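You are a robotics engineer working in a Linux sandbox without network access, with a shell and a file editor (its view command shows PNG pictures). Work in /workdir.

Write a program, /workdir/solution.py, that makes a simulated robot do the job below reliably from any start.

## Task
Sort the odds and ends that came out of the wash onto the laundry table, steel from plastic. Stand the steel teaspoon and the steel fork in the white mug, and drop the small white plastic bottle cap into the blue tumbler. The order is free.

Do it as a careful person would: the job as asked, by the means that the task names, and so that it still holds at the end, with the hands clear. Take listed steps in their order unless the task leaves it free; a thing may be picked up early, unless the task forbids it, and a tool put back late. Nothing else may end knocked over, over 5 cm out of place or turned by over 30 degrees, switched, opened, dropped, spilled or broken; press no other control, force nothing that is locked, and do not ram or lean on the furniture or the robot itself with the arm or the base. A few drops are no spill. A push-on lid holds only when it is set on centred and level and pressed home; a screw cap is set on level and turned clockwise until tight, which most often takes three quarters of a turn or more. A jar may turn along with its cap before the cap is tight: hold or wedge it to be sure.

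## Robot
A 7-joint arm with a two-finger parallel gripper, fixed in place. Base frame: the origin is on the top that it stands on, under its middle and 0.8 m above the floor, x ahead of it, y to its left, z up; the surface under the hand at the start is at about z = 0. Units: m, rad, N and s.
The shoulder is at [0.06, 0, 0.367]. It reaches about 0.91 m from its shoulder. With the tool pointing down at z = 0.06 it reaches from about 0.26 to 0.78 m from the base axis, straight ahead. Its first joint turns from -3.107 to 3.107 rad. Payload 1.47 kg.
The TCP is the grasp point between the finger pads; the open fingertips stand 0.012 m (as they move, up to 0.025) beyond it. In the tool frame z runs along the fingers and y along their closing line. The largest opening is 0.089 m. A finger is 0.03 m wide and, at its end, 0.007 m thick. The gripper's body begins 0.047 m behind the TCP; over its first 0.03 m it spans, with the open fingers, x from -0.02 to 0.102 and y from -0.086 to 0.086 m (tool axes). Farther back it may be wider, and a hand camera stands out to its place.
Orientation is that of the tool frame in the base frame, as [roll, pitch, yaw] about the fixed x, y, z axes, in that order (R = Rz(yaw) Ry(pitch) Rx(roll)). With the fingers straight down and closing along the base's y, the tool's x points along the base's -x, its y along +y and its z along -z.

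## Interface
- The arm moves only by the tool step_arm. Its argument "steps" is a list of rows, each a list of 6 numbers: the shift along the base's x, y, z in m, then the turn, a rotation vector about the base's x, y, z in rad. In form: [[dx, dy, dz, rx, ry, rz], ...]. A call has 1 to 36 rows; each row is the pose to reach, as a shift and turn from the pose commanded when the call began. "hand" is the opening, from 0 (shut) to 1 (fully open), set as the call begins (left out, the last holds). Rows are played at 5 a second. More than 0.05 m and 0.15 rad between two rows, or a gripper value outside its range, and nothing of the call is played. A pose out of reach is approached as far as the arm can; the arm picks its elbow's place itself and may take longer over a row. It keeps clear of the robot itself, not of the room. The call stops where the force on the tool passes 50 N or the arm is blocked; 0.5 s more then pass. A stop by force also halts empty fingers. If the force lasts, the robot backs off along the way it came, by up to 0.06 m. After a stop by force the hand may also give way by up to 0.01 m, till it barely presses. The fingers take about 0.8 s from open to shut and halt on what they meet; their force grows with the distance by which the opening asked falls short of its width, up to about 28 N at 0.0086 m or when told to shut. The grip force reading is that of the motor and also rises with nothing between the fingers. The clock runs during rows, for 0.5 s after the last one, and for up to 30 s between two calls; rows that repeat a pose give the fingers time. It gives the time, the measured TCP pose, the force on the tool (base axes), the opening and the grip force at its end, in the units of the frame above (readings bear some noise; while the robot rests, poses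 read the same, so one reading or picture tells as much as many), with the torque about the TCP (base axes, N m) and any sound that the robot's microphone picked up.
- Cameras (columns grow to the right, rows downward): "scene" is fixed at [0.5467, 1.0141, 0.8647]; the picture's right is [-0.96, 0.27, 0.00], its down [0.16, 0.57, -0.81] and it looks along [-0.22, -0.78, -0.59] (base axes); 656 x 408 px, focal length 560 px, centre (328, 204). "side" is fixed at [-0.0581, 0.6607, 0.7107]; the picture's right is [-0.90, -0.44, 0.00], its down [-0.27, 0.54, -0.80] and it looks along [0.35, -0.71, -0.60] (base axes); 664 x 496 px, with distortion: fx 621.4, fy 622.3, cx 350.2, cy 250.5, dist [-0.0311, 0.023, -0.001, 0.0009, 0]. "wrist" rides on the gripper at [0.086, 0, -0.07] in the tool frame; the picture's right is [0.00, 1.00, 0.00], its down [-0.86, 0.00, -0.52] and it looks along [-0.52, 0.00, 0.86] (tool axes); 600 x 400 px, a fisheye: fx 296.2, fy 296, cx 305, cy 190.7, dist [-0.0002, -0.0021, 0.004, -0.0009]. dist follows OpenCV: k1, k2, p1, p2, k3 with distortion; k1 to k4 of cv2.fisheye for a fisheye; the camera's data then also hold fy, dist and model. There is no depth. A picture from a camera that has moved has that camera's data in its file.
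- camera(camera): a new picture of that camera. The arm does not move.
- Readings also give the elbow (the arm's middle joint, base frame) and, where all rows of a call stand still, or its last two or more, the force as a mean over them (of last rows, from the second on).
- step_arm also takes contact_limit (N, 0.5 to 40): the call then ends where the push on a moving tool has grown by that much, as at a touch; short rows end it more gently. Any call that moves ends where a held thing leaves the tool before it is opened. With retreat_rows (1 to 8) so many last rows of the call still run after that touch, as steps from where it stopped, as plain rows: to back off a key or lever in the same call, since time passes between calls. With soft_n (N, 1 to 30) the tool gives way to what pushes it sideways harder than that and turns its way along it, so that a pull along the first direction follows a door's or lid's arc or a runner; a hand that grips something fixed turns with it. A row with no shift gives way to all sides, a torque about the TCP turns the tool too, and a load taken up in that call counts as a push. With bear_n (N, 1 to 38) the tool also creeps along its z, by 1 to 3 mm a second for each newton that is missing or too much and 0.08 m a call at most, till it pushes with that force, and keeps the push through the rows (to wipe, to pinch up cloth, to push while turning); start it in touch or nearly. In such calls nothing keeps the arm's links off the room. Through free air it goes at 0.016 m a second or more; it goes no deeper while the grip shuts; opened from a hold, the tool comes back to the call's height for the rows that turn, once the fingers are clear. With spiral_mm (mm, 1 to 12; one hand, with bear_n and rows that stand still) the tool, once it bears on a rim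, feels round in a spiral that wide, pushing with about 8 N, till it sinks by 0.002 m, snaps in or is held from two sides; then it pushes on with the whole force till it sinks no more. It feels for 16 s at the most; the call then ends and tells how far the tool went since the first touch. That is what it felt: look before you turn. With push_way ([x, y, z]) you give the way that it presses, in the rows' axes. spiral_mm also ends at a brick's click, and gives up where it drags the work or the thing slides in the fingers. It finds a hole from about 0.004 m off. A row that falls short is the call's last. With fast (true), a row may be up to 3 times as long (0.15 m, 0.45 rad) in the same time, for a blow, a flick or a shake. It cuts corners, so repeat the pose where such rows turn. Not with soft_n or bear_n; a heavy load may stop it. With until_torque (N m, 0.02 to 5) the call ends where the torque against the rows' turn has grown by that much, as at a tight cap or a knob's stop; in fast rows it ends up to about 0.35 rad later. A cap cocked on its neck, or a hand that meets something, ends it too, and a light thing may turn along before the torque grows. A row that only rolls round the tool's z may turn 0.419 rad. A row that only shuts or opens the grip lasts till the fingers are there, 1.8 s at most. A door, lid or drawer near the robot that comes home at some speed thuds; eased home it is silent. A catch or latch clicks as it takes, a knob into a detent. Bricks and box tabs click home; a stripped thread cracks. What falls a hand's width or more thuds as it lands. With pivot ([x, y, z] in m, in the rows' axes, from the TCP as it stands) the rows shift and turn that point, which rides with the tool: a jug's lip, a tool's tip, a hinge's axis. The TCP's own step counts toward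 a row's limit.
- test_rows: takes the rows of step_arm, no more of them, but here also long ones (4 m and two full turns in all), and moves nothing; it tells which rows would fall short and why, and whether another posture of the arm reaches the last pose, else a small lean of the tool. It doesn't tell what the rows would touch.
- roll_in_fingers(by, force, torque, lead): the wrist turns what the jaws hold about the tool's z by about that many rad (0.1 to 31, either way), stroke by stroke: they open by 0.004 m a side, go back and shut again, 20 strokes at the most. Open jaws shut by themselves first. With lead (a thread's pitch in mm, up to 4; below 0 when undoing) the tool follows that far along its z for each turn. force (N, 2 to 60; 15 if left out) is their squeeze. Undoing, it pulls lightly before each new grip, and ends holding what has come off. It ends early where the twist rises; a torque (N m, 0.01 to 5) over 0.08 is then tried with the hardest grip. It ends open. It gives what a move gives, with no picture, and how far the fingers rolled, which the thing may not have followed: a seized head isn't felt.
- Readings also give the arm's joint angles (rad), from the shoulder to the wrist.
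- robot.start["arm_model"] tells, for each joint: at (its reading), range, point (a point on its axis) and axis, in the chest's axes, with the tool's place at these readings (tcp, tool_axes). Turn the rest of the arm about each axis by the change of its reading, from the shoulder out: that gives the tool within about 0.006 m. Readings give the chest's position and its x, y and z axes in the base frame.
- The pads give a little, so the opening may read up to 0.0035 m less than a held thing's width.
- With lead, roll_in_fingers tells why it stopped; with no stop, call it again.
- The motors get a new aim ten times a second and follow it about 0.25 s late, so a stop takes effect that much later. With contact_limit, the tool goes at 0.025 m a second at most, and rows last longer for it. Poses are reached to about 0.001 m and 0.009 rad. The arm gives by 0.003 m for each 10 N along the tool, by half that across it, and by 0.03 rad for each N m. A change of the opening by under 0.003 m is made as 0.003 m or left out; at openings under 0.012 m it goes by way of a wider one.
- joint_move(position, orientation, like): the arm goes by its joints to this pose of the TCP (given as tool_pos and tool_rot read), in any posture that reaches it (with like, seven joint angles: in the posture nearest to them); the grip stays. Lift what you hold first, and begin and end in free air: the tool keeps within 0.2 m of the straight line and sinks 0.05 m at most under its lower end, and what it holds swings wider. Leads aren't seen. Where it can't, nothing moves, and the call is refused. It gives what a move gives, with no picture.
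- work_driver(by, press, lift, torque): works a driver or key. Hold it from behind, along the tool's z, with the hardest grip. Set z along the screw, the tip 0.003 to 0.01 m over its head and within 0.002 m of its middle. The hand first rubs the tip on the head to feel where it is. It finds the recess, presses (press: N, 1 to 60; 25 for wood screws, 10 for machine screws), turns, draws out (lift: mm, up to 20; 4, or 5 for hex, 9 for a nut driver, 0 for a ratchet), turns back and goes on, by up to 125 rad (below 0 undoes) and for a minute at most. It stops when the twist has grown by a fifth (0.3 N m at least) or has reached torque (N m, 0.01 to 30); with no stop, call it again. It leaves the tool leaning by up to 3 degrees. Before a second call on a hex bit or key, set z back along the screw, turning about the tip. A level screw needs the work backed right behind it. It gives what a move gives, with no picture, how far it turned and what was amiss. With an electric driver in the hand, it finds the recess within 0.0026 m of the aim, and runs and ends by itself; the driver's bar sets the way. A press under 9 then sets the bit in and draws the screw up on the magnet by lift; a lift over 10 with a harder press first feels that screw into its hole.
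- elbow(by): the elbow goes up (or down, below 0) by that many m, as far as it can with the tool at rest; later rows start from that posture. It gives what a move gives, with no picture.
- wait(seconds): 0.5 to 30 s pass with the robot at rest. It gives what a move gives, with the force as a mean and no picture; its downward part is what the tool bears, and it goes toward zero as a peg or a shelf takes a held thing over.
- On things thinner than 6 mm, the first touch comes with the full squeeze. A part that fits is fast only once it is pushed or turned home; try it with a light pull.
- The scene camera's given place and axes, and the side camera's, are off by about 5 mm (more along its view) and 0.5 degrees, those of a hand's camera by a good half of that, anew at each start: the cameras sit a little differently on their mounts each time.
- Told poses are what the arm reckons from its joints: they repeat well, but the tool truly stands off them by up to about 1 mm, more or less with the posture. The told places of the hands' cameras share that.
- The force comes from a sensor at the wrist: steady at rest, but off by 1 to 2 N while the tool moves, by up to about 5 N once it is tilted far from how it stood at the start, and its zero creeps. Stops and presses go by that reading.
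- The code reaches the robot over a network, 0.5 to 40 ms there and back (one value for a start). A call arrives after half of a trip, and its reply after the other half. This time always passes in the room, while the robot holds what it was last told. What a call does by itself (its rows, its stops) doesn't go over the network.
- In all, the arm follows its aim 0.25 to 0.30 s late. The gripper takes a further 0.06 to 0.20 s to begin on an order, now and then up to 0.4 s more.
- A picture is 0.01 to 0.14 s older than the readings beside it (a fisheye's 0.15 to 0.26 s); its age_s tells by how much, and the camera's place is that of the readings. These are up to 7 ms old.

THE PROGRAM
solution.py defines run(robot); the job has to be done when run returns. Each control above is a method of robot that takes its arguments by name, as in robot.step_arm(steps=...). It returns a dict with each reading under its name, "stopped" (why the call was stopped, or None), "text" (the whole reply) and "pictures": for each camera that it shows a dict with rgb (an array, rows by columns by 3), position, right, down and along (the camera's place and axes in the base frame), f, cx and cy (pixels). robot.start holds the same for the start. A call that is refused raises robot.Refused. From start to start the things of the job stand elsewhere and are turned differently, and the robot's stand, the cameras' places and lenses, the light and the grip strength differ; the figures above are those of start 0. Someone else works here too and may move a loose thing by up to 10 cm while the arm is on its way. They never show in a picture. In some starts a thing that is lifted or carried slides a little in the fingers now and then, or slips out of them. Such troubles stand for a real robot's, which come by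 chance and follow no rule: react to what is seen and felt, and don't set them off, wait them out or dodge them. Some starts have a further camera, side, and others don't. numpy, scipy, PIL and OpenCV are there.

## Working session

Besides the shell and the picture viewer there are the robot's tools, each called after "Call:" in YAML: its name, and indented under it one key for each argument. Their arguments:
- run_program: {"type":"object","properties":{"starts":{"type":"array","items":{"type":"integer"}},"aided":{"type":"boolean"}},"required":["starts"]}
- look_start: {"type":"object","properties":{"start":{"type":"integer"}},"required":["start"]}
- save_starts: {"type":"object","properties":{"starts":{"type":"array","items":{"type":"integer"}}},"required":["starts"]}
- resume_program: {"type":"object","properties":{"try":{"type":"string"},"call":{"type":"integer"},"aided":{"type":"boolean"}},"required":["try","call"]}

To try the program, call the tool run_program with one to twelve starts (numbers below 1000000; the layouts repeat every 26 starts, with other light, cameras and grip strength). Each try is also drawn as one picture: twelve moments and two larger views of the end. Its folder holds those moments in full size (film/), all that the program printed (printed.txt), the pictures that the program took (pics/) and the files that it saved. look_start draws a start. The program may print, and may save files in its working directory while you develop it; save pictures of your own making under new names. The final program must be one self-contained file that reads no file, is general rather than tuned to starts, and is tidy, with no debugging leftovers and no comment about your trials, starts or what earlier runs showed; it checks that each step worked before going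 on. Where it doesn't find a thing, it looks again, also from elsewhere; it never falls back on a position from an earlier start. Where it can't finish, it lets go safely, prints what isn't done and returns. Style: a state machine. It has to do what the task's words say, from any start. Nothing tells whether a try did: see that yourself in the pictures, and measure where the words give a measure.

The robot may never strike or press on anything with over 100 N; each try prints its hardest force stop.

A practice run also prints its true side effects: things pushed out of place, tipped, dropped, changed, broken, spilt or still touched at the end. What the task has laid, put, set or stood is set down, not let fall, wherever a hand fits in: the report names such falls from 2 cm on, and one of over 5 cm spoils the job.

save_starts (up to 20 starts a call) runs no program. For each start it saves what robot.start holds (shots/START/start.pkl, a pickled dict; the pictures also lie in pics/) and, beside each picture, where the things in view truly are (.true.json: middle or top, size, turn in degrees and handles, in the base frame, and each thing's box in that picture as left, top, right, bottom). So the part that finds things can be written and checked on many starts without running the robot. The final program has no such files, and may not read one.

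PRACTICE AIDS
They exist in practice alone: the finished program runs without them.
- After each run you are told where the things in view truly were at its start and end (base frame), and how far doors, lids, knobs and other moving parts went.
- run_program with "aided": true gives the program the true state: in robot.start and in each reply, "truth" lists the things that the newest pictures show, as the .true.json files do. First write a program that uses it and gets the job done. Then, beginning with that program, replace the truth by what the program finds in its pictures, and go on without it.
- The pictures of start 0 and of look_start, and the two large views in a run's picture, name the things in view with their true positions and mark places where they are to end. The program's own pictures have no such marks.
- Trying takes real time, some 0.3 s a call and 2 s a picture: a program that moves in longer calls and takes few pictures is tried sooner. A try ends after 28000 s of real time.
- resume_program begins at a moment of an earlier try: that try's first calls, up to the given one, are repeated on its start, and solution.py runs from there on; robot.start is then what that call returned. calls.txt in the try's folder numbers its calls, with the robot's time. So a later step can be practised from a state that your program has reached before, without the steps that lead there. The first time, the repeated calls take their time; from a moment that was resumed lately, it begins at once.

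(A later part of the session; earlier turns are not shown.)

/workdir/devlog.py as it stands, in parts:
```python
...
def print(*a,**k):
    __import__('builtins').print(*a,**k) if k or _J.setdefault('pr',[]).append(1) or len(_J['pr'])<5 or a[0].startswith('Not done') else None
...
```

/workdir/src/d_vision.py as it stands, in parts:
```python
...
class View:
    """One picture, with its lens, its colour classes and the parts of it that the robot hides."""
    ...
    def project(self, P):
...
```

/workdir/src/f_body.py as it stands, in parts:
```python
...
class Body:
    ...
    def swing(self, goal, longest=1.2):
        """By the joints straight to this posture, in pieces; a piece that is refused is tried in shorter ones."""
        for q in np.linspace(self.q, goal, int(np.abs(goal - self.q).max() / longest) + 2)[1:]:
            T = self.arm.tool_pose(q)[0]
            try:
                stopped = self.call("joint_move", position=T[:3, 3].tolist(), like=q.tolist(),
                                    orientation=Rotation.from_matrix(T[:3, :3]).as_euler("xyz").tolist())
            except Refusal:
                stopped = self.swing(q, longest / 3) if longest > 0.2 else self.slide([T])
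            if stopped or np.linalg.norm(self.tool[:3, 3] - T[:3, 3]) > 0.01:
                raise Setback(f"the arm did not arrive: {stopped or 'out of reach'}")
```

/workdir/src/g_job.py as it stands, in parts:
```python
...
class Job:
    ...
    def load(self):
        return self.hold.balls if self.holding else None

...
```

Call:
run_program:
  starts: [3005,3006,3007,3008,3009,3010]

```text
start 3005: the program ran to its end; ended at 460 s after 287 calls; force stops 0; side effects: none; picture: runs/055_start3005/film.png
truly, at the start (base frame, m): teaspoon middle [0.192, 0.074, 0.002], turned 81.0 degrees; mug top [0.573, 0.101, 0.004], turned -116.0 degrees; fork middle [0.301, -0.001, 0.002], turned 78.0 degrees; bottle cap middle [0.376, -0.205, 0.008], turned 102.0 degrees; plastic tumbler middle [0.19, 0.268, 0.053], turned 130.0 degrees; enamel mug middle [0.567, 0.088, 0.043], turned -116.0 degrees
truly, at the end (base frame, m): teaspoon middle [0.571, 0.103, 0.063], turned 145.0 degrees; fork middle [0.575, 0.074, 0.078], turned 90.0 degrees; plastic tumbler middle [0.19, 0.268, 0.053], turned 130.0 degrees; clothes peg middle [0.163, -0.157, 0.009], turned -132.0 degrees; clothes peg middle [0.178, -0.173, 0.009], turned 48.0 degrees; peg jaw middle [0.185, -0.179, 0.009], turned to -0.0 degrees (shut 0.0, open 18.0); peg jaw middle [0.157, -0.151, 0.009], turned to -0.0 degrees (shut 0.0, open 18.0); clothes peg middle [0.2, -0.195, 0.009], turned 48.0 degrees; peg jaw middle [0.207, -0.201, 0.009], turned to -0.0 degrees (shut 0.0, open 18.0); peg jaw middle [0.222, -0.217, 0.009], turned to -0.0 degrees (shut 0.0, open 18.0); clothes peg middle [0.229, -0.223, 0.009], turned -131.0 degrees; enamel mug middle [0.567, 0.088,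 0.043], turned -116.0 degrees; clothes peg middle [0.244, -0.239, 0.009], turned 49.0 degrees; peg jaw middle [0.251, -0.245, 0.009], turned to -0.0 degrees (shut 0.0, open 18.0); clothes peg middle [0.266, -0.26, 0.009], turned 42.0 degrees; peg jaw middle [0.272, -0.267, 0.009], turned to -0.0 degrees (shut 0.0, open 18.0)
truly, parts that move: peg jaw turns from 0 (shut) to 18 (open) degrees: -0 at the start, -0 to -0 on the way, -0 at the end; peg jaw turns from 0 (shut) to 18 (open) degrees: -0 at the start, -0 to -0 on the way, -0 at the end; peg jaw turns from 0 (shut) to 18 (open) degrees: -0 at the start, -0 to -0 on the way, -0 at the end; peg jaw turns from 0 (shut) to 18 (open) degrees: -0 at the start, -0 to -0 on the way, -0 at the end; peg jaw turns from 0 (shut) to 18 (open) degrees: -0 at the start, -0 to -0 on the way, -0 at the end; peg jaw turns from 0 (shut) to 18 (open) degrees: -0 at the start, -0 to -0 on the way, -0 at the end; peg jaw turns from 0 (shut) to 18 (open) degrees: -0 at the start, -0 to -0 on the way, -0 at the end; peg jaw turns from 0 (shut) to 18 (open) degrees: -0 at the start, -0 to -0 on the way, -0 at the end
fork, grasp: it has been moved
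The cap is in the tumbler.
The fork is in the mug.
The teaspoon is in the mug.

start 3006: the program ran to its end; ended at 389 s after 250 calls; force stops 0; side effects: none; picture: runs/055_start3006/film.png
truly, at the start (base frame, m): teaspoon middle [0.206, -0.096, 0.002], turned 151.0 degrees; mug top [0.402, -0.177, 0.004], turned -16.0 degrees; fork middle [0.171, -0.21, 0.002], turned -9.0 degrees; bottle cap middle [0.208, -0.357, 0.008], turned 93.0 degrees; plastic tumbler middle [0.377, 0.088, 0.053], turned -83.0 degrees; enamel mug middle [0.416, -0.181, 0.043], turned -16.0 degrees; laundry window casement middle [0.133, -0.499, 0.692], turned to 0.0 degrees (shut 0.0, open 70.0)
truly, at the end (base frame, m): teaspoon middle [0.404, -0.178, 0.063], turned 7.0 degrees; mug top [0.402, -0.177, 0.004], turned -16.0 degrees; fork middle [0.387, -0.2, 0.078], turned 67.0 degrees; bottle cap middle [0.376, 0.096, 0.012], turned -80.0 degrees; plastic tumbler middle [0.377, 0.088, 0.053], turned -83.0 degrees; enamel mug middle [0.416, -0.181, 0.043], turned -16.0 degrees; peg jaw middle [0.004, -0.168, 0.009], turned to -0.0 degrees (shut 0.0, open 18.0); clothes peg middle [0.004, -0.177, 0.009], turned -177.0 degrees; clothes peg middle [0.004, -0.198, 0.009], turned 3.0 degrees; peg jaw middle [0.004, -0.207, 0.009], turned to -0.0 degrees (shut 0.0, open 18.0)
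truly, parts that move: laundry window casement turns from 0 (shut) to 70 (open) degrees: 0 at the start, 0 to 0 on the way, 0 at the end; peg jaw turns from 0 (shut) to 18 (open) degrees: -0 at the start, -0 to -0 on the way, -0 at the end; peg jaw turns from 0 (shut) to 18 (open) degrees: -0 at the start, -0 to -0 on the way, -0 at the end; peg jaw turns from 0 (shut) to 18 (open) degrees: -0 at the start, -0 to -0 on the way, -0 at the end; peg jaw turns from 0 (shut) to 18 (open) degrees: -0 at the start, -0 to -0 on the way, -0 at the end; peg jaw turns from 0 (shut) to 18 (open) degrees: -0 at the start, -0 to -0 on the way, -0 at the end; peg jaw turns from 0 (shut) to 18 (open) degrees: -0 at the start, -0 to -0 on the way, -0 at the end; peg jaw turns from 0 (shut) to 18 (open) degrees: -0 at the start, -0 to -0 on the way, -0 at the end
cap, carry: the arm did not arrive: the held thing left the tool; the commanded pose is now the measured one
The cap is in the tumbler.
The fork is in the mug.
The teaspoon is in the mug.

start 3007: the program ran to its end; ended at 387 s after 239 calls; force stops 0; side effects: none; picture: runs/055_start3007/film.png
truly, at the start (base frame, m): teaspoon middle [0.115, -0.273, 0.002], turned -142.0 degrees; mug top [-0.013, -0.534, 0.004], turned -81.0 degrees; fork middle [0.001, -0.209, 0.002], turned 43.0 degrees; bottle cap middle [-0.218, -0.375, 0.008], turned 87.0 degrees; plastic tumbler middle [0.222, -0.203, 0.053], turned -148.0 degrees; laundry window casement middle [-0.329, -0.447, 0.692], turned to 0.0 degrees (shut 0.0, open 70.0); enamel mug middle [-0.011, -0.549, 0.043], turned -81.0 degrees; clothes peg middle [-0.324, -0.26, 0.009], turned 138.0 degrees; peg jaw middle [-0.318, -0.253,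 0.009], turned to -0.0 degrees (shut 0.0, open 18.0); peg jaw middle [-0.302, -0.237, 0.009], turned to -0.0 degrees (shut 0.0, open 18.0); clothes peg middle [-0.296, -0.231, 0.009], turned -48.0 degrees; peg jaw middle [-0.28, -0.215, 0.009], turned to -0.0 degrees (shut 0.0, open 18.0); clothes peg middle [-0.274, -0.208, 0.009], turned -41.0 degrees; clothes peg middle [-0.258, -0.194, 0.009], turned 139.0 degrees; peg jaw middle [-0.253, -0.187, 0.009], turned to -0.0 degrees (shut 0.0, open 18.0); peg jaw middle [-0.236, -0.171, 0.009], turned to -0.0 degrees (shut 0.0, open 18.0)
truly, at the end (base frame, m): teaspoon middle [-0.006, -0.531, 0.065], turned 30.0 degrees; mug top [-0.013, -0.533, 0.004], turned -81.0 degrees; fork middle [-0.011, -0.559, 0.077], turned 94.0 degrees; bottle cap middle [0.226, -0.199, 0.012], turned 170.0 degrees; plastic tumbler middle [0.222, -0.202, 0.053], turned -148.0 degrees; enamel mug middle [-0.011, -0.548, 0.043], turned -81.0 degrees; clothes peg middle [-0.193, -0.128, 0.009], turned 138.0 degrees; peg jaw middle [-0.187, -0.121, 0.009], turned to -0.0 degrees (shut 0.0, open 18.0); clothes peg middle [-0.208, -0.143, 0.009], turned -42.0 degrees; peg jaw middle [-0.214, -0.15, 0.009], turned to -0.0 degrees (shut 0.0, open 18.0); clothes peg middle [-0.23, -0.165, 0.009], turned -42.0 degrees; peg jaw middle [-0.236, -0.171, 0.009], turned to -0.0 degrees (shut 0.0, open 18.0); peg jaw middle [-0.253, -0.187, 0.009], turned to -0.0 degrees (shut 0.0, open 18.0); clothes peg middle [-0.258, -0.194, 0.009], turned 139.0 degrees; clothes peg middle [-0.274, -0.208, 0.009], turned -41.0 degrees; peg jaw middle [-0.28, -0.215, 0.009], turned to -0.0 degrees (shut 0.0, open 18.0)
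truly, parts that move: laundry window casement turns from 0 (shut) to 70 (open) degrees: 0 at the start, 0 to 0 on the way, 0 at the end; peg jaw turns from 0 (shut) to 18 (open) degrees: -0 at the start, -0 to -0 on the way, -0 at the end; peg jaw turns from 0 (shut) to 18 (open) degrees: -0 at the start, -0 to -0 on the way, -0 at the end; peg jaw turns from 0 (shut) to 18 (open) degrees: -0 at the start, -0 to -0 on the way, -0 at the end; peg jaw turns from 0 (shut) to 18 (open) degrees: -0 at the start, -0 to -0 on the way, -0 at the end; peg jaw turns from 0 (shut) to 18 (open) degrees: -0 at the start, -0 to -0 on the way, -0 at the end; peg jaw turns from 0 (shut) to 18 (open) degrees: -0 at the start, -0 to -0 on the way, -0 at the end; peg jaw turns from 0 (shut) to 18 (open) degrees: -0 at the start, -0 to -0 on the way, -0 at the end
fork, grasp: it has been moved
The cap is in the tumbler.
The fork is in the mug.
The teaspoon is in the mug.

start 3008: the program ran to its end; ended at 514 s after 338 calls; force stops 0; side effects: none; picture: runs/055_start3008/film.png
truly, at the start (base frame, m): teaspoon middle [0.359, 0.111, 0.002], turned 68.0 degrees; mug top [0.491, -0.076, 0.004], turned -121.0 degrees; fork middle [0.239, 0.035, 0.002], turned -13.0 degrees; bottle cap middle [0.342, -0.076, 0.008], turned 96.0 degrees; plastic tumbler middle [0.227, 0.326, 0.053], turned -170.0 degrees; enamel mug middle [0.483, -0.089, 0.043], turned -121.0 degrees; laundry window casement middle [0.483, -0.294, 0.692], turned to 0.0 degrees (shut 0.0, open 70.0); peg jaw middle [0.251, -0.245, 0.009], turned to -0.0 degrees (shut 0.0, open 18.0); clothes peg middle [0.244, -0.239, 0.009], turned 49.0 degrees; clothes peg middle [0.229, -0.223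, 0.009], turned -131.0 degrees; clothes peg middle [0.266, -0.26, 0.009], turned 42.0 degrees; peg jaw middle [0.222, -0.217, 0.009], turned to -0.0 degrees (shut 0.0, open 18.0); peg jaw middle [0.272, -0.267, 0.009], turned to -0.0 degrees (shut 0.0, open 18.0); peg jaw middle [0.207, -0.201, 0.009], turned to -0.0 degrees (shut 0.0, open 18.0); peg jaw middle [0.288, -0.283, 0.009], turned to -0.0 degrees (shut 0.0, open 18.0); clothes peg middle [0.2, -0.195, 0.009], turned 48.0 degrees
truly, at the end (base frame, m): teaspoon middle [0.485, -0.066, 0.067], turned 120.0 degrees; mug top [0.491, -0.076, 0.004], turned -121.0 degrees; fork middle [0.478, -0.099, 0.077], turned 63.0 degrees; plastic tumbler middle [0.227, 0.327, 0.053], turned -170.0 degrees; enamel mug middle [0.483, -0.089, 0.043], turned -121.0 degrees; clothes peg middle [0.163, -0.157, 0.009], turned -132.0 degrees; clothes peg middle [0.178, -0.173, 0.009], turned 48.0 degrees; peg jaw middle [0.185, -0.179, 0.009], turned to -0.0 degrees (shut 0.0, open 18.0); peg jaw middle [0.157, -0.151, 0.009], turned to -0.0 degrees (shut 0.0, open 18.0); clothes peg middle [0.2, -0.195, 0.009], turned 48.0 degrees; peg jaw middle [0.207, -0.201, 0.009], turned to -0.0 degrees (shut 0.0, open 18.0); peg jaw middle [0.222, -0.217, 0.009], turned to -0.0 degrees (shut 0.0, open 18.0); clothes peg middle [0.229, -0.223, 0.009], turned -131.0 degrees; clothes peg middle [0.244, -0.239, 0.009], turned 49.0 degrees; peg jaw middle [0.251, -0.245, 0.009], turned to -0.0 degrees (shut 0.0, open 18.0); clothes peg middle [0.266, -0.26, 0.009], turned 42.0 degrees
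truly, parts that move: laundry window casement turns from 0 (shut) to 70 (open) degrees: 0 at the start, 0 to 0 on the way, 0 at the end; peg jaw turns from 0 (shut) to 18 (open) degrees: -0 at the start, -0 to -0 on the way, -0 at the end; peg jaw turns from 0 (shut) to 18 (open) degrees: -0 at the start, -0 to -0 on the way, -0 at the end; peg jaw turns from 0 (shut) to 18 (open) degrees: -0 at the start, -0 to -0 on the way, -0 at the end; peg jaw turns from 0 (shut) to 18 (open) degrees: -0 at the start, -0 to -0 on the way, -0 at the end; peg jaw turns from 0 (shut) to 18 (open) degrees: -0 at the start, -0 to -0 on the way, -0 at the end; peg jaw turns from 0 (shut) to 18 (open) degrees: -0 at the start, -0 to -0 on the way, -0 at the end; peg jaw turns from 0 (shut) to 18 (open) degrees: -0 at the start, -0 to -0 on the way, -0 at the end
fork, seat: the hand did not arrive: stopped in row 26: the held thing left the tool; the commanded pose is now the measured one
teaspoon, deliver: it got stuck on its way into the mug
teaspoon, verify: it is not to be seen in the mug
The cap is in the tumbler.
The fork is in the mug.
The teaspoon is in the mug.

start 3009: the program ran to its end; ended at 270 s after 178 calls; force stops 0; side effects: none; picture: runs/055_start3009/film.png
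truly, at the start (base frame, m): teaspoon middle [0.001, -0.346, 0.002], turned 43.0 degrees; mug top [0.096, -0.616, 0.004], turned 134.0 degrees; fork middle [0.149, -0.391, 0.002], turned 116.0 degrees; bottle cap middle [0.019, -0.182, 0.008], turned -151.0 degrees; plastic tumbler middle [0.229, -0.117, 0.053], turned -41.0 degrees; enamel mug middle [0.085, -0.605, 0.043], turned 134.0 degrees
truly, at the end (base frame, m): teaspoon middle [0.099, -0.614, 0.063], turned 34.0 degrees; mug top [0.096, -0.616, 0.004], turned 134.0 degrees; fork middle [0.095, -0.643, 0.078], turned 92.0 degrees; plastic tumbler middle [0.229, -0.117, 0.053], turned -41.0 degrees; enamel mug middle [0.085, -0.605, 0.043], turned 134.0 degrees; peg jaw middle [-0.151, -0.157, 0.009], turned to -0.0 degrees (shut 0.0, open 18.0); clothes peg middle [-0.157, -0.163, 0.009], turned 138.0 degrees; clothes peg middle [-0.173, -0.178, 0.009], turned -42.0 degrees; peg jaw middle [-0.179, -0.185, 0.009], turned to -0.0 degrees (shut 0.0, open 18.0)
truly, parts that move: peg jaw turns from 0 (shut) to 18 (open) degrees: -0 at the start, -0 to -0 on the way, -0 at the end; peg jaw turns from 0 (shut) to 18 (open) degrees: -0 at the start, -0 to -0 on the way, -0 at the end; peg jaw turns from 0 (shut) to 18 (open) degrees: -0 at the start, -0 to -0 on the way, -0 at the end; peg jaw turns from 0 (shut) to 18 (open) degrees: -0 at the start, -0 to -0 on the way, -0 at the end; peg jaw turns from 0 (shut) to 18 (open) degrees: -0 at the start, -0 to -0 on the way, -0 at the end; peg jaw turns from 0 (shut) to 18 (open) degrees: -0 at the start, -0 to -0 on the way, -0 at the end; peg jaw turns from 0 (shut) to 18 (open) degrees: -0 at the start, -0 to -0 on the way, -0 at the end; peg jaw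 turns from 0 (shut) to 18 (open) degrees: -0 at the start, -0 to -0 on the way, -0 at the end
teaspoon, shift: it slipped out of the fingers
The cap is in the tumbler.
The fork is in the mug.
The teaspoon is in the mug.

start 3010: the program ran to its end; ended at 292 s after 192 calls; force stops 0; side effects: none; picture: runs/055_start3010/film.png
truly, at the start (base frame, m): teaspoon middle [0.242, 0.121, 0.002], turned 49.0 degrees; mug top [0.369, 0.38, 0.004], turned 164.0 degrees; fork middle [0.13, 0.331, 0.002], turned -107.0 degrees; bottle cap middle [0.31, 0.239, 0.008], turned 137.0 degrees; plastic tumbler middle [0.019, 0.351, 0.053], turned 179.0 degrees; enamel mug middle [0.355, 0.384, 0.043], turned 164.0 degrees
truly, at the end (base frame, m): teaspoon middle [0.365, 0.378, 0.065], turned -152.0 degrees; fork middle [0.391, 0.367, 0.077], turned 144.0 degrees; plastic tumbler middle [0.019, 0.351, 0.053], turned 179.0 degrees; enamel mug middle [0.355, 0.385, 0.043], turned 163.0 degrees; peg jaw middle [0.218, -0.046, 0.009], turned to -0.0 degrees (shut 0.0, open 18.0); clothes peg middle [0.227, -0.046, 0.009], turned -87.0 degrees
truly, parts that move: peg jaw turns from 0 (shut) to 18 (open) degrees: -0 at the start, -0 to -0 on the way, -0 at the end; peg jaw turns from 0 (shut) to 18 (open) degrees: -0 at the start, -0 to -0 on the way, -0 at the end; peg jaw turns from 0 (shut) to 18 (open) degrees: -0 at the start, -0 to -0 on the way, -0 at the end; peg jaw turns from 0 (shut) to 18 (open) degrees: -0 at the start, -0 to -0 on the way, -0 at the end; peg jaw turns from 0 (shut) to 18 (open) degrees: -0 at the start, -0 to -0 on the way, -0 at the end; peg jaw turns from 0 (shut) to 18 (open) degrees: -0 at the start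, -0 to -0 on the way, -0 at the end; peg jaw turns from 0 (shut) to 18 (open) degrees: -0 at the start, -0 to -0 on the way, -0 at the end; peg jaw turns from 0 (shut) to 18 (open) degrees: -0 at the start, -0 to -0 on the way, -0 at the end
The cap is in the tumbler.
The fork is in the mug.
The teaspoon is in the mug.
```

```bash
cd /workdir; ls runs/055_start3008/film; cat runs/055_start3008/pics/006_wrist.json | head -c 700; cat > chk.py <<'EOF'
# chk.py RUN:tx,ty,mx,my ... -> pics/chk.png : last view into the tumbler, last view into the mug, last film frame
from lib import *
import sys,glob,json
rows=[]
for a in sys.argv[1:]:
    run,xy=a.split(':'); tx,ty,mx,my=map(float,xy.split(','))
    d=sorted(glob.glob(f'runs/*{run}'))[-1]; tiles=[]
    for (x,y,z,r) in ((tx,ty,0.105,0.06),(mx,my,0.085,0.09)):
        best=None
        for fn in sorted(glob.glob(d+'/pics/*_wrist.png')):
            j=json.load(open(fn[:-3]+'json')); j['rgb']=cv2.imread(fn); p=np.array(j['position']); w=p-(x,y,z)
            if w[2]/np.linalg.norm(w)<0.95: continue
            v=View(j,np.array([[0,0,5,0.01]])); c=v.project(np.array([x,y,z*0.7]))
            if 30<c[0]<570 and 30<c[1]<300: best=(fn,j['rgb'],c,r*j['f']/np.linalg.norm(w))
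        if best is None: tiles.append(np.zeros((220,220,3),np.uint8)); continue
        fn,im,c,h=best; t=cv2.resize(cv2.getRectSubPix(im,(int(2*h),int(2*h)),tuple(map(float,c))),(220,220),interpolation=cv2.INTER_CUBIC)
        cv2.putText(t,run[-4:]+' '+fn[-13:-10],(3,14),0,0.5,(0,255,255),1); tiles.append(t)
    f=cv2.imread(d+'/film.png'); tiles.append(cv2.resize(f[600:,:640],(352,220),interpolation=cv2.INTER_AREA))
    rows.append(np.hstack(tiles))
if len(rows)%2: rows.append(rows[0]*0)
n=len(rows)//2
cv2.imwrite('pics/chk.png',np.hstack([np.vstack(rows[:n]),np.vstack(rows[n:])]))
EOF
python chk.py 055_start3005:0.19,0.268,0.573,0.101 3006:0.377,0.088,0.402,-0.177 3007:0.222,-0.203,-0.013,-0.534 3008:0.227,0.326,0.491,-0.076 3009:0.229,-0.117,0.096,-0.616 3010:0.019,0.351,0.369,0.38 3003:0.345,0.272,0.506,0.054
```

```text
00_0s.png
01_41s.png
02_60s.png
03_97s.png
04_138s.png
05_174s.png
06_240s.png
07_303s.png
08_395s.png
09_458s.png
10_475s.png
11_514s.png
{"position": [0.4516, 0.0386, 0.3489], "right": [-0.001, -1.0, 0.0001], "down": [-0.9111, 0.0009, 0.4124], "along": [-0.4124, 0.0003, -0.9111], "f": 296.2, "cx": 305.0, "cy": 190.7, "fy": 296.0, "dist": [-0.0002, -0.0021, 0.004, -0.0009], "model": "fisheye", "age_s": 0.184}
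```

View /workdir/pics/chk.png

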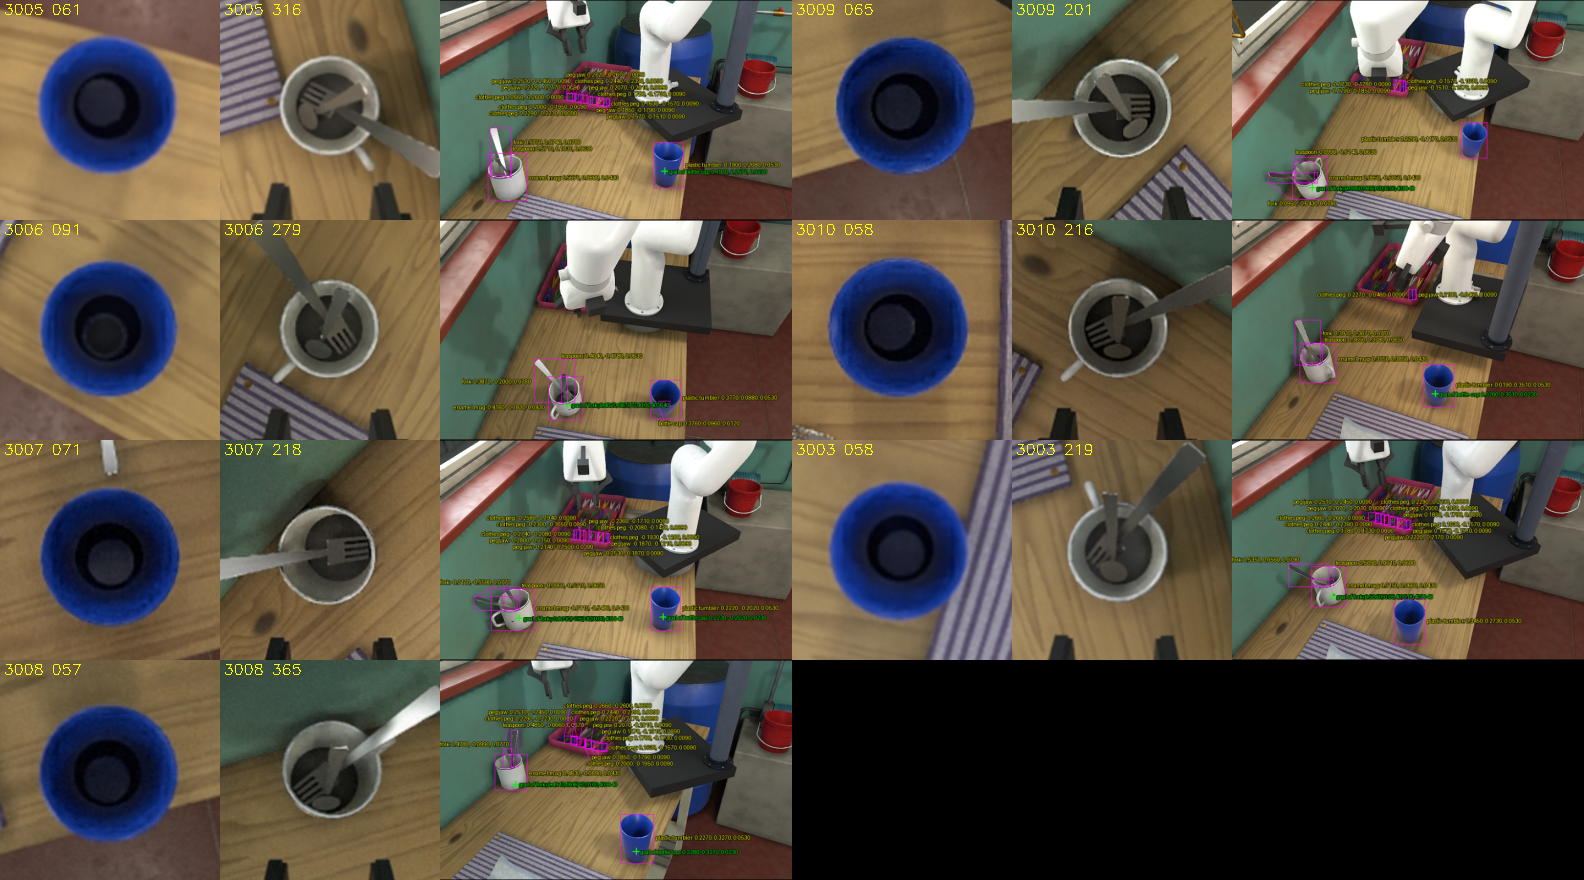

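Call:
run_program:
  starts: [3011,3012,3013,3014,3015,3016]

```text
start 3011: the program ran to its end; ended at 352 s after 228 calls; force stops 0; side effects: none; picture: runs/056_start3011/film.png
truly, at the start (base frame, m): teaspoon middle [0.349, 0.098, 0.002], turned 4.0 degrees; mug top [0.366, 0.45, 0.004], turned 100.0 degrees; fork middle [0.227, 0.292, 0.002], turned -19.0 degrees; bottle cap middle [0.226, 0.114, 0.008], turned 165.0 degrees; plastic tumbler middle [0.19, 0.386, 0.053], turned -134.0 degrees; laundry window casement middle [0.549, 0.084, 0.692], turned to 0.0 degrees (shut 0.0, open 70.0); enamel mug middle [0.363, 0.465, 0.043], turned 100.0 degrees
truly, at the end (base frame, m): teaspoon middle [0.356, 0.448, 0.068], turned 165.0 degrees; fork middle [0.379, 0.473, 0.077], turned -119.0 degrees; bottle cap middle [0.192, 0.387, 0.012], turned -142.0 degrees; plastic tumbler middle [0.19, 0.386, 0.053], turned -134.0 degrees; enamel mug middle [0.363, 0.466, 0.043], turned 100.0 degrees; clothes peg middle [0.227, -0.046, 0.009], turned -87.0 degrees; peg jaw middle [0.218, -0.046, 0.009], turned to -0.0 degrees (shut 0.0, open 18.0); clothes peg middle [0.248, -0.046, 0.009], turned 93.0 degrees; peg jaw middle [0.257, -0.046, 0.009], turned to -0.0 degrees (shut 0.0, open 18.0); clothes peg middle [0.279, -0.046, 0.009], turned 93.0 degrees; peg jaw middle [0.288, -0.046, 0.009], turned to -0.0 degrees (shut 0.0, open 18.0); peg jaw middle [0.311, -0.046, 0.009], turned to -0.0 degrees (shut 0.0, open 18.0); clothes peg middle [0.32, -0.046, 0.009], turned -86.0 degrees; clothes peg middle [0.341, -0.046, 0.009], turned 94.0 degrees; peg jaw middle [0.35, -0.045, 0.009], turned to -0.0 degrees (shut 0.0, open 18.0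); clothes peg middle [0.372, -0.046, 0.009], turned 87.0 degrees
truly, parts that move: laundry window casement turns from 0 (shut) to 70 (open) degrees: 0 at the start, 0 to 0 on the way, 0 at the end; peg jaw turns from 0 (shut) to 18 (open) degrees: -0 at the start, -0 to -0 on the way, -0 at the end; peg jaw turns from 0 (shut) to 18 (open) degrees: -0 at the start, -0 to -0 on the way, -0 at the end; peg jaw turns from 0 (shut) to 18 (open) degrees: -0 at the start, -0 to -0 on the way, -0 at the end; peg jaw turns from 0 (shut) to 18 (open) degrees: -0 at the start, -0 to -0 on the way, -0 at the end; peg jaw turns from 0 (shut) to 18 (open) degrees: -0 at the start, -0 to -0 on the way, -0 at the end; peg jaw turns from 0 (shut) to 18 (open) degrees: -0 at the start, -0 to -0 on the way, -0 at the end; peg jaw turns from 0 (shut) to 18 (open) degrees: -0 at the start, -0 to -0 on the way, -0 at the end
cap, grasp: the jaws shut to 0.0281 m, not to 0.0340 m
The cap is in the tumbler.
The fork is in the mug.
The teaspoon is in the mug.

start 3012: the program ran to its end; ended at 419 s after 270 calls; force stops 0; side effects: none; picture: runs/056_start3012/film.png
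truly, at the start (base frame, m): teaspoon middle [0.318, -0.123, 0.002], turned 131.0 degrees; fork middle [0.322, 0.045, 0.002], turned 140.0 degrees; bottle cap middle [0.231, -0.118, 0.008], turned -160.0 degrees; plastic tumbler middle [0.407, 0.091, 0.053], turned -112.0 degrees; pillowcase middle [0.524, 0.399, 0.009], its own corners [[0.508, 0.184, 0.009], [0.722, 0.393, 0.015], [0.545, 0.593, 0.009], [0.331, 0.385, 0.011]], 100% lying open; enamel mug middle [0.531, 0.022, 0.043], turned -104.0 degrees
truly, at the end (base frame, m): teaspoon middle [0.536, 0.029, 0.058], turned 92.0 degrees; fork middle [0.534, 0.007, 0.08], turned 92.0 degrees; bottle cap middle [0.404, 0.097, 0.012], turned -101.0 degrees; plastic tumbler middle [0.407, 0.091, 0.053], turned -112.0 degrees; enamel mug middle [0.531, 0.022, 0.043], turned -104.0 degrees
truly, parts that move: peg jaw turns from 0 (shut) to 18 (open) degrees: -0 at the start, -0 to -0 on the way, -0 at the end; peg jaw turns from 0 (shut) to 18 (open) degrees: -0 at the start, -0 to -0 on the way, -0 at the end; peg jaw turns from 0 (shut) to 18 (open) degrees: -0 at the start, -0 to -0 on the way, -0 at the end; peg jaw turns from 0 (shut) to 18 (open) degrees: -0 at the start, -0 to -0 on the way, -0 at the end; peg jaw turns from 0 (shut) to 18 (open) degrees: -0 at the start, -0 to -0 on the way, -0 at the end; peg jaw turns from 0 (shut) to 18 (open) degrees: -0 at the start, -0 to -0 on the way, -0 at the end; peg jaw turns from 0 (shut) to 18 (open) degrees: -0 at the start, -0 to -0 on the way, -0 at the end; peg jaw turns from 0 (shut) to 18 (open) degrees: -0 at the start, -0 to -0 on the way, -0 at the end
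fork, grasp: it has been moved
The cap is in the tumbler.
The fork is in the mug.
The teaspoon is in the mug.

start 3013: the program ran to its end; ended at 373 s after 242 calls; force stops 0; side effects: none; picture: runs/056_start3013/film.png
truly, at the start (base frame, m): teaspoon middle [0.092, -0.195, 0.002], turned -118.0 degrees; fork middle [0.296, -0.222, 0.002], turned 51.0 degrees; bottle cap middle [0.046, -0.312, 0.008], turned -22.0 degrees; plastic tumbler middle [0.256, 0.062, 0.053], turned 125.0 degrees; enamel mug middle [0.469, -0.347, 0.043], turned 153.0 degrees; pillowcase middle [0.653, -0.038, 0.009], its own corners [[0.49, -0.179, 0.009], [0.788, -0.182, 0.015], [0.805, 0.084, 0.009], [0.506, 0.088, 0.011]], 100% lying open
truly, at the end (base frame, m): teaspoon middle [0.489, -0.358, 0.058], turned 153.0 degrees; fork middle [0.51, -0.364, 0.08], turned 153.0 degrees; bottle cap middle [0.258, 0.063, 0.012], turned 86.0 degrees; plastic tumbler middle [0.255, 0.061, 0.053], turned 125.0 degrees; enamel mug middle [0.469, -0.347, 0.043], turned 153.0 degrees; peg jaw middle [-0.046, -0.207, 0.009], turned to -0.0 degrees (shut 0.0, open 18.0); clothes peg middle [-0.046, -0.198, 0.009], turned 3.0 degrees; clothes peg middle [-0.046, -0.177, 0.009], turned -177.0 degrees; clothes peg middle [-0.046, -0.229, 0.009], turned 3.0 degrees; peg jaw middle [-0.046, -0.238, 0.009], turned to -0.0 degrees (shut 0.0, open 18.0); peg jaw middle [-0.046, -0.168, 0.009], turned to -0.0 degrees (shut 0.0, open 18.0); peg jaw middle [-0.046, -0.261, 0.009], turned to -0.0 degrees (shut 0.0, open 18.0); clothes peg middle [-0.046, -0.27, 0.009], turned -176.0 degrees; clothes peg middle [-0.046, -0.291, 0.009], turned 4.0 degrees; peg jaw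 middle [-0.046, -0.3, 0.009], turned to -0.0 degrees (shut 0.0, open 18.0)
truly, parts that move: peg jaw turns from 0 (shut) to 18 (open) degrees: -0 at the start, -0 to -0 on the way, -0 at the end; peg jaw turns from 0 (shut) to 18 (open) degrees: -0 at the start, -0 to -0 on the way, -0 at the end; peg jaw turns from 0 (shut) to 18 (open) degrees: -0 at the start, -0 to -0 on the way, -0 at the end; peg jaw turns from 0 (shut) to 18 (open) degrees: -0 at the start, -0 to -0 on the way, -0 at the end; peg jaw turns from 0 (shut) to 18 (open) degrees: -0 at the start, -0 to -0 on the way, -0 at the end; peg jaw turns from 0 (shut) to 18 (open) degrees: -0 at the start, -0 to -0 on the way, -0 at the end; peg jaw turns from 0 (shut) to 18 (open) degrees: -0 at the start, -0 to -0 on the way, -0 at the end; peg jaw turns from 0 (shut) to 18 (open) degrees: -0 at the start, -0 to -0 on the way, -0 at the end
cap, grasp: the hand did not arrive: stopped in row 8: the held thing left the tool; the commanded pose is now the measured one
The cap is in the tumbler.
The fork is in the mug.
The teaspoon is in the mug.

start 3014: the program ran to its end; ended at 391 s after 253 calls; force stops 0; side effects: none; picture: runs/056_start3014/film.png
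truly, at the start (base frame, m): teaspoon middle [0.237, -0.114, 0.002], turned 86.0 degrees; mug top [0.361, -0.03, 0.004], turned -23.0 degrees; fork middle [0.18, 0.102, 0.002], turned 145.0 degrees; bottle cap middle [0.402, -0.153, 0.008], turned 58.0 degrees; plastic tumbler middle [0.229, 0.268, 0.053], turned 160.0 degrees; enamel mug middle [0.374, -0.036, 0.043], turned -23.0 degrees; clothes peg middle [0.231, -0.296, 0.009], turned 42.0 degrees; peg jaw middle [0.237, -0.302, 0.009], turned to -0.0 degrees (shut 0.0, open 18.0); peg jaw middle [0.215, -0.28, 0.009], turned to -0.0 degrees (shut 0.0, open 18.0); clothes peg middle [0.208, -0.274, 0.009], turned 49.0 degrees; peg jaw middle [0.253, -0.318, 0.009], turned to -0.0 degrees (shut 0.0, open 18.0); clothes peg middle [0.26, -0.324, 0.009], turned -132.0 degrees; clothes peg middle [0.194, -0.258, 0.009], turned -131.0 degrees; peg jaw middle [0.187, -0.253, 0.009], turned to -0.0 degrees (shut 0.0, open 18.0); peg jaw middle [0.171, -0.236, 0.009], turned to -0.0 degrees (shut 0.0, open 18.0); clothes peg middle [0.165, -0.23, 0.009], turned 48.0 degrees
truly, at the end (base frame, m): teaspoon middle [0.36, -0.029, 0.061], turned 36.0 degrees; mug top [0.361, -0.03, 0.004], turned -24.0 degrees; fork middle [0.358, -0.058, 0.078], turned 95.0 degrees; plastic tumbler middle [0.229, 0.268, 0.053], turned 160.0 degrees; enamel mug middle [0.374, -0.036, 0.043], turned -24.0 degrees
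truly, parts that move: peg jaw turns from 0 (shut) to 18 (open) degrees: -0 at the start, -0 to -0 on the way, -0 at the end; peg jaw turns from 0 (shut) to 18 (open) degrees: -0 at the start, -0 to -0 on the way, -0 at the end; peg jaw turns from 0 (shut) to 18 (open) degrees: -0 at the start, -0 to -0 on the way, -0 at the end; peg jaw turns from 0 (shut) to 18 (open) degrees: -0 at the start, -0 to -0 on the way, -0 at the end; peg jaw turns from 0 (shut) to 18 (open) degrees: -0 at the start, -0 to -0 on the way, -0 at the end; peg jaw turns from 0 (shut) to 18 (open) degrees: -0 at the start, -0 to -0 on the way, -0 at the end; peg jaw turns from 0 (shut) to 18 (open) degrees: -0 at the start, -0 to -0 on the way, -0 at the end; peg jaw turns from 0 (shut) to 18 (open) degrees: -0 at the start, -0 to -0 on the way, -0 at the end
cap, carry: the arm did not arrive: the held thing left the tool; the commanded pose is now the measured one
cap, verify: it is not to be seen in the tumbler
The cap is in the tumbler.
The fork is in the mug.
The teaspoon is in the mug.

start 3015: the program ran to its end; ended at 391 s after 255 calls; force stops 0; side effects: none; picture: runs/056_start3015/film.png
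truly, at the start (base frame, m): teaspoon middle [0.201, -0.011, 0.002], turned -127.0 degrees; mug top [0.429, 0.078, 0.004], turned 57.0 degrees; fork middle [0.241, 0.073, 0.002], turned -41.0 degrees; bottle cap middle [0.366, -0.165, 0.008], turned -136.0 degrees; plastic tumbler middle [0.174, 0.277, 0.053], turned 60.0 degrees; laundry window casement middle [0.447, -0.329, 0.692], turned to 0.0 degrees (shut 0.0, open 70.0); enamel mug middle [0.437, 0.091, 0.043], turned 57.0 degrees
truly, at the end (base frame, m): teaspoon middle [0.43, 0.084, 0.065], turned 90.0 degrees; mug top [0.429, 0.079, 0.004], turned 57.0 degrees; fork middle [0.407, 0.065, 0.077], turned 31.0 degrees; plastic tumbler middle [0.173, 0.279, 0.053], turned 60.0 degrees; enamel mug middle [0.438, 0.091, 0.043], turned 57.0 degrees
truly, parts that move: laundry window casement turns from 0 (shut) to 70 (open) degrees: 0 at the start, 0 to 0 on the way, 0 at the end; peg jaw turns from 0 (shut) to 18 (open) degrees: -0 at the start, -0 to -0 on the way, -0 at the end; peg jaw turns from 0 (shut) to 18 (open) degrees: -0 at the start, -0 to -0 on the way, -0 at the end; peg jaw turns from 0 (shut) to 18 (open) degrees: -0 at the start, -0 to -0 on the way, -0 at the end; peg jaw turns from 0 (shut) to 18 (open) degrees: -0 at the start, -0 to -0 on the way, -0 at the end; peg jaw turns from 0 (shut) to 18 (open) degrees: -0 at the start, -0 to -0 on the way, -0 at the end; peg jaw turns from 0 (shut) to 18 (open) degrees: -0 at the start, -0 to -0 on the way, -0 at the end; peg jaw turns from 0 (shut) to 18 (open) degrees: -0 at the start, -0 to -0 on the way, -0 at the end
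cap, grasp: the jaws shut to 0.0280 m, not to 0.0340 m
The cap is in the tumbler.
The fork is in the mug.
The teaspoon is in the mug.

start 3016: the program ran to its end; ended at 376 s after 237 calls; force stops 0; side effects: none; picture: runs/056_start3016/film.png
truly, at the start (base frame, m): teaspoon middle [0.202, 0.006, 0.002], turned 31.0 degrees; fork middle [0.26, 0.148, 0.002], turned -70.0 degrees; bottle cap middle [0.38, -0.122, 0.008], turned 15.0 degrees; plastic tumbler middle [0.295, 0.268, 0.053], turned 46.0 degrees; enamel mug middle [0.582, 0.085, 0.043], turned 3.0 degrees; peg jaw middle [0.251, -0.245, 0.009], turned to -0.0 degrees (shut 0.0, open 18.0); clothes peg middle [0.244, -0.239, 0.009], turned 49.0 degrees; clothes peg middle [0.229, -0.223, 0.009], turned -131.0 degrees; clothes peg middle [0.266, -0.26, 0.009], turned 42.0 degrees; peg jaw middle [0.222, -0.217, 0.009], turned to -0.0 degrees (shut 0.0, open 18.0); peg jaw middle [0.272, -0.267, 0.009], turned to -0.0 degrees (shut 0.0, open 18.0); peg jaw middle [0.207, -0.201, 0.009], turned to -0.0 degrees (shut 0.0, open 18.0); peg jaw middle [0.288, -0.283, 0.009], turned to -0.0 degrees (shut 0.0, open 18.0); clothes peg middle [0.2, -0.195, 0.009], turned 48.0 degrees; clothes peg middle [0.295, -0.289, 0.009], turned -132.0 degrees; peg jaw middle [0.185, -0.179, 0.009], turned to -0.0 degrees (shut 0.0, open 18.0)
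truly, at the end (base frame, m): teaspoon middle [0.575, 0.073, 0.058], turned 149.0 degrees; fork middle [0.601, 0.08, 0.085], turned -163.0 degrees; bottle cap middle [0.292, 0.262, 0.012], turned 25.0 degrees; plastic tumbler middle [0.295, 0.269, 0.053], turned 46.0 degrees; enamel mug middle [0.582, 0.085, 0.043], turned 3.0 degrees; peg jaw middle [0.157, -0.151, 0.009], turned to -0.0 degrees (shut 0.0, open 18.0); clothes peg middle [0.163, -0.157, 0.009], turned -132.0 degrees; clothes peg middle [0.178, -0.173, 0.009], turned 48.0 degrees; peg jaw middle [0.185, -0.179, 0.009], turned to -0.0 degrees (shut 0.0, open 18.0); clothes peg middle [0.2, -0.195, 0.009], turned 48.0 degrees; peg jaw middle [0.207, -0.201, 0.009], turned to -0.0 degrees (shut 0.0, open 18.0); peg jaw middle [0.222, -0.217, 0.009], turned to -0.0 degrees (shut 0.0, open 18.0); clothes peg middle [0.229, -0.223, 0.009], turned -131.0 degrees
truly, parts that move: peg jaw turns from 0 (shut) to 18 (open) degrees: -0 at the start, -0 to -0 on the way, -0 at the end; peg jaw turns from 0 (shut) to 18 (open) degrees: -0 at the start, -0 to -0 on the way, -0 at the end; peg jaw turns from 0 (shut) to 18 (open) degrees: -0 at the start, -0 to -0 on the way, -0 at the end; peg jaw turns from 0 (shut) to 18 (open) degrees: -0 at the start, -0 to -0 on the way, -0 at the end; peg jaw turns from 0 (shut) to 18 (open) degrees: -0 at the start, -0 to -0 on the way, -0 at the end; peg jaw turns from 0 (shut) to 18 (open) degrees: -0 at the start, -0 to -0 on the way, -0 at the end; peg jaw turns from 0 (shut) to 18 (open) degrees: -0 at the start, -0 to -0 on the way, -0 at the end; peg jaw turns from 0 (shut) to 18 (open) degrees: -0 at the start, -0 to -0 on the way, -0 at the end
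cap, grasp: the jaws shut to 0.0281 m, not to 0.0340 m
The cap is in the tumbler.
The fork is in the mug.
The teaspoon is in the mug.
```

```bash
cd /workdir; python chk.py 3011:0.19,0.386,0.366,0.45 3012:0.407,0.091,0.535,0.036 3013:0.256,0.062,0.482,-0.354 3014:0.229,0.268,0.361,-0.03 3015:0.174,0.277,0.429,0.078 3016:0.295,0.268,0.567,0.084
```

```text
(no output)
```

View /workdir/pics/chk.png

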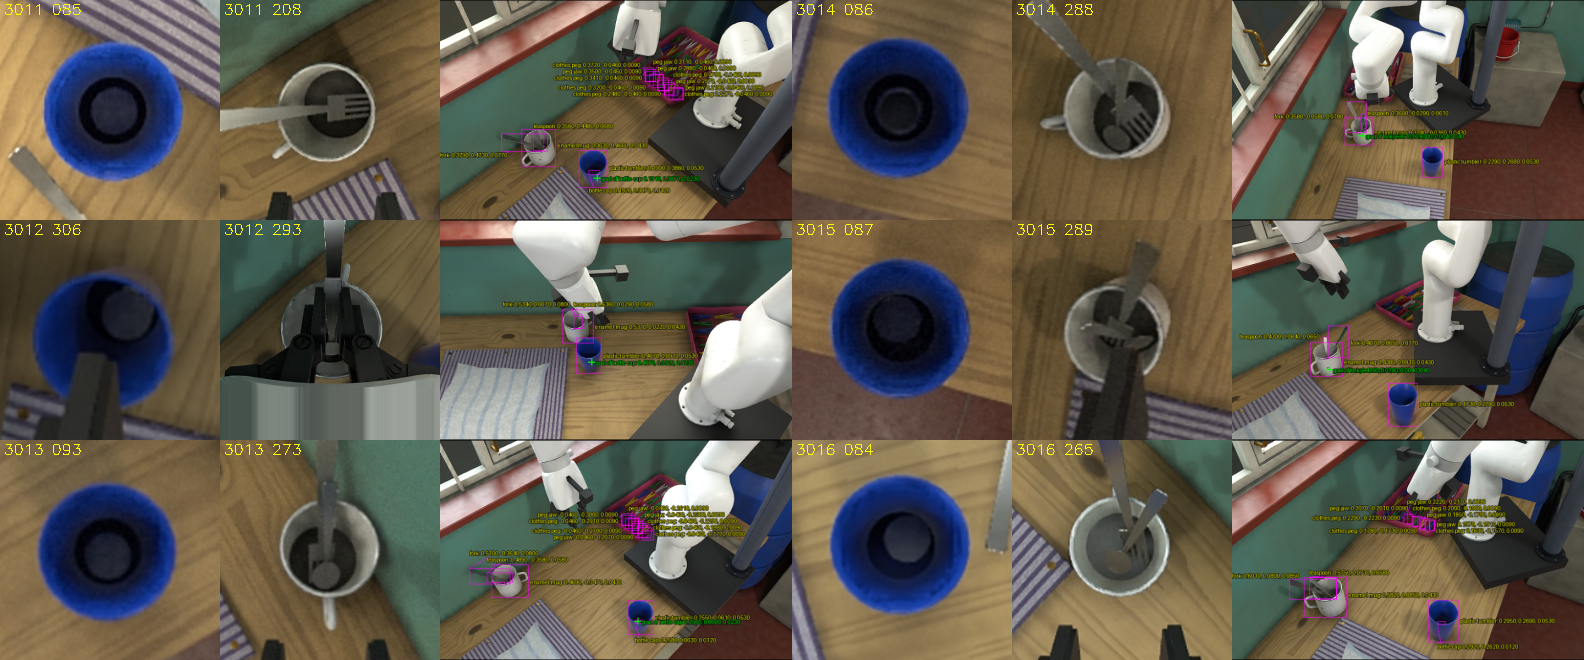

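```bash
cd /workdir && cat idle.py; cp idle.py solution.py; python - <<'EOF'
import json,glob
for s in (3,29,55,81,107):
    for fn in sorted(glob.glob(f'shots/{s}/pics/*scene*.true.json')):
        j=json.load(open(fn)); L=j if isinstance(j,list) else j.get('things',j)
        for t in L:
            if 'tumbler' in t['name'] or (s==3 and t['name'] in('bottle cap','fork','teaspoon','enamel mug')): print(s,t)
EOF
```

```text
def run(robot):
    robot.wait(seconds=3)
3 {'name': 'teaspoon', 'centre': [0.225, 0.286, 0.002], 'size': [0.13, 0.025, 0.005], 'yaw': 49.0, 'tilt': 0, 'foot_top_z': [0.0, 0.005], 'handles': [[0.208, 0.266, 0.002]], 'box': [235, 238, 304, 251]}
3 {'name': 'fork', 'centre': [0.328, 0.494, 0.002], 'size': [0.185, 0.024, 0.004], 'yaw': -107.0, 'tilt': 0, 'foot_top_z': [0.0, 0.004], 'handles': [[0.338, 0.53, 0.002]], 'box': [92, 252, 195, 300]}
3 {'name': 'bottle cap', 'centre': [0.18, 0.115, 0.008], 'size': [0.034, 0.034, 0.016], 'yaw': -172.0, 'tilt': 0, 'foot_top_z': [0.0, 0.016], 'box': [342, 197, 355, 208]}
3 {'name': 'plastic tumbler', 'centre': [0.059, 0.315, 0.032], 'size': [0.074, 0.075, 0.105], 'yaw': 172.0, 'tilt': 86, 'foot_top_z': [-0.023, 0.086], 'box': [279, 274, 352, 340]}
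3 {'name': 'enamel mug', 'centre': [0.38, 0.3, 0.043], 'size': [0.11, 0.081, 0.085], 'yaw': -92.0, 'tilt': 0, 'foot_top_z': [0.0, 0.085], 'box': [178, 162, 235, 221]}
29 {'name': 'plastic tumbler', 'centre': [0.059, 0.315, 0.032], 'size': [0.074, 0.075, 0.105], 'yaw': 172.0, 'tilt': 86, 'foot_top_z': [-0.023, 0.086], 'box': [350, 219, 381, 268]}
55 {'name': 'plastic tumbler', 'centre': [0.059, 0.315, 0.032], 'size': [0.074, 0.075, 0.105], 'yaw': 172.0, 'tilt': 86, 'foot_top_z': [-0.023, 0.086], 'box': [374, 246, 433, 313]}
81 {'name': 'plastic tumbler', 'centre': [0.059, 0.315, 0.032], 'size': [0.074, 0.075, 0.105], 'yaw': 172.0, 'tilt': 86, 'foot_top_z': [-0.023, 0.086], 'box': [365, 263, 434, 333]}
107 {'name': 'plastic tumbler', 'centre': [0.059, 0.315, 0.032], 'size': [0.074, 0.075, 0.105], 'yaw': 172.0, 'tilt': 86, 'foot_top_z': [-0.023, 0.086], 'box': [367, 213, 401, 262]}
```

Call:
resume_program:
  try: "048_start2005"
  call: 1
  aided: true

```text
start 2005: the program ran to its end; ended at 10 s after 1 calls; force stops 0; side effects: none; picture: runs/057_start2005/film.png
truly, at the start (base frame, m): teaspoon middle [0.225, 0.286, 0.002], turned 49.0 degrees; fork middle [0.328, 0.494, 0.002], turned -107.0 degrees; bottle cap middle [0.18, 0.115, 0.008], turned -172.0 degrees; plastic tumbler middle [0.059, 0.315, 0.032], turned 172.0 degrees; pillowcase middle [0.088, 0.653, 0.009], its own corners [[0.229, 0.49, 0.009], [0.232, 0.788, 0.015], [-0.034, 0.805, 0.009], [-0.038, 0.506, 0.011]], 100% lying open
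truly, at the end (base frame, m): teaspoon middle [0.225, 0.286, 0.002], turned 49.0 degrees; fork middle [0.328, 0.494, 0.002], turned -107.0 degrees; bottle cap middle [0.18, 0.115, 0.008], turned -172.0 degrees; plastic tumbler middle [0.059, 0.315, 0.032], turned 172.0 degrees; enamel mug middle [0.38, 0.3, 0.043], turned -92.0 degrees; pillowcase middle [0.088, 0.653, 0.009], its own corners [[0.229, 0.49, 0.009], [0.232, 0.788, 0.015], [-0.034, 0.805, 0.009], [-0.038, 0.506, 0.011]], 100% lying open
```

```bash
cd /workdir && cp old/solution_055.py solution.py; ls runs | tail -2
```

```text
056_start3016
057_start2005
```

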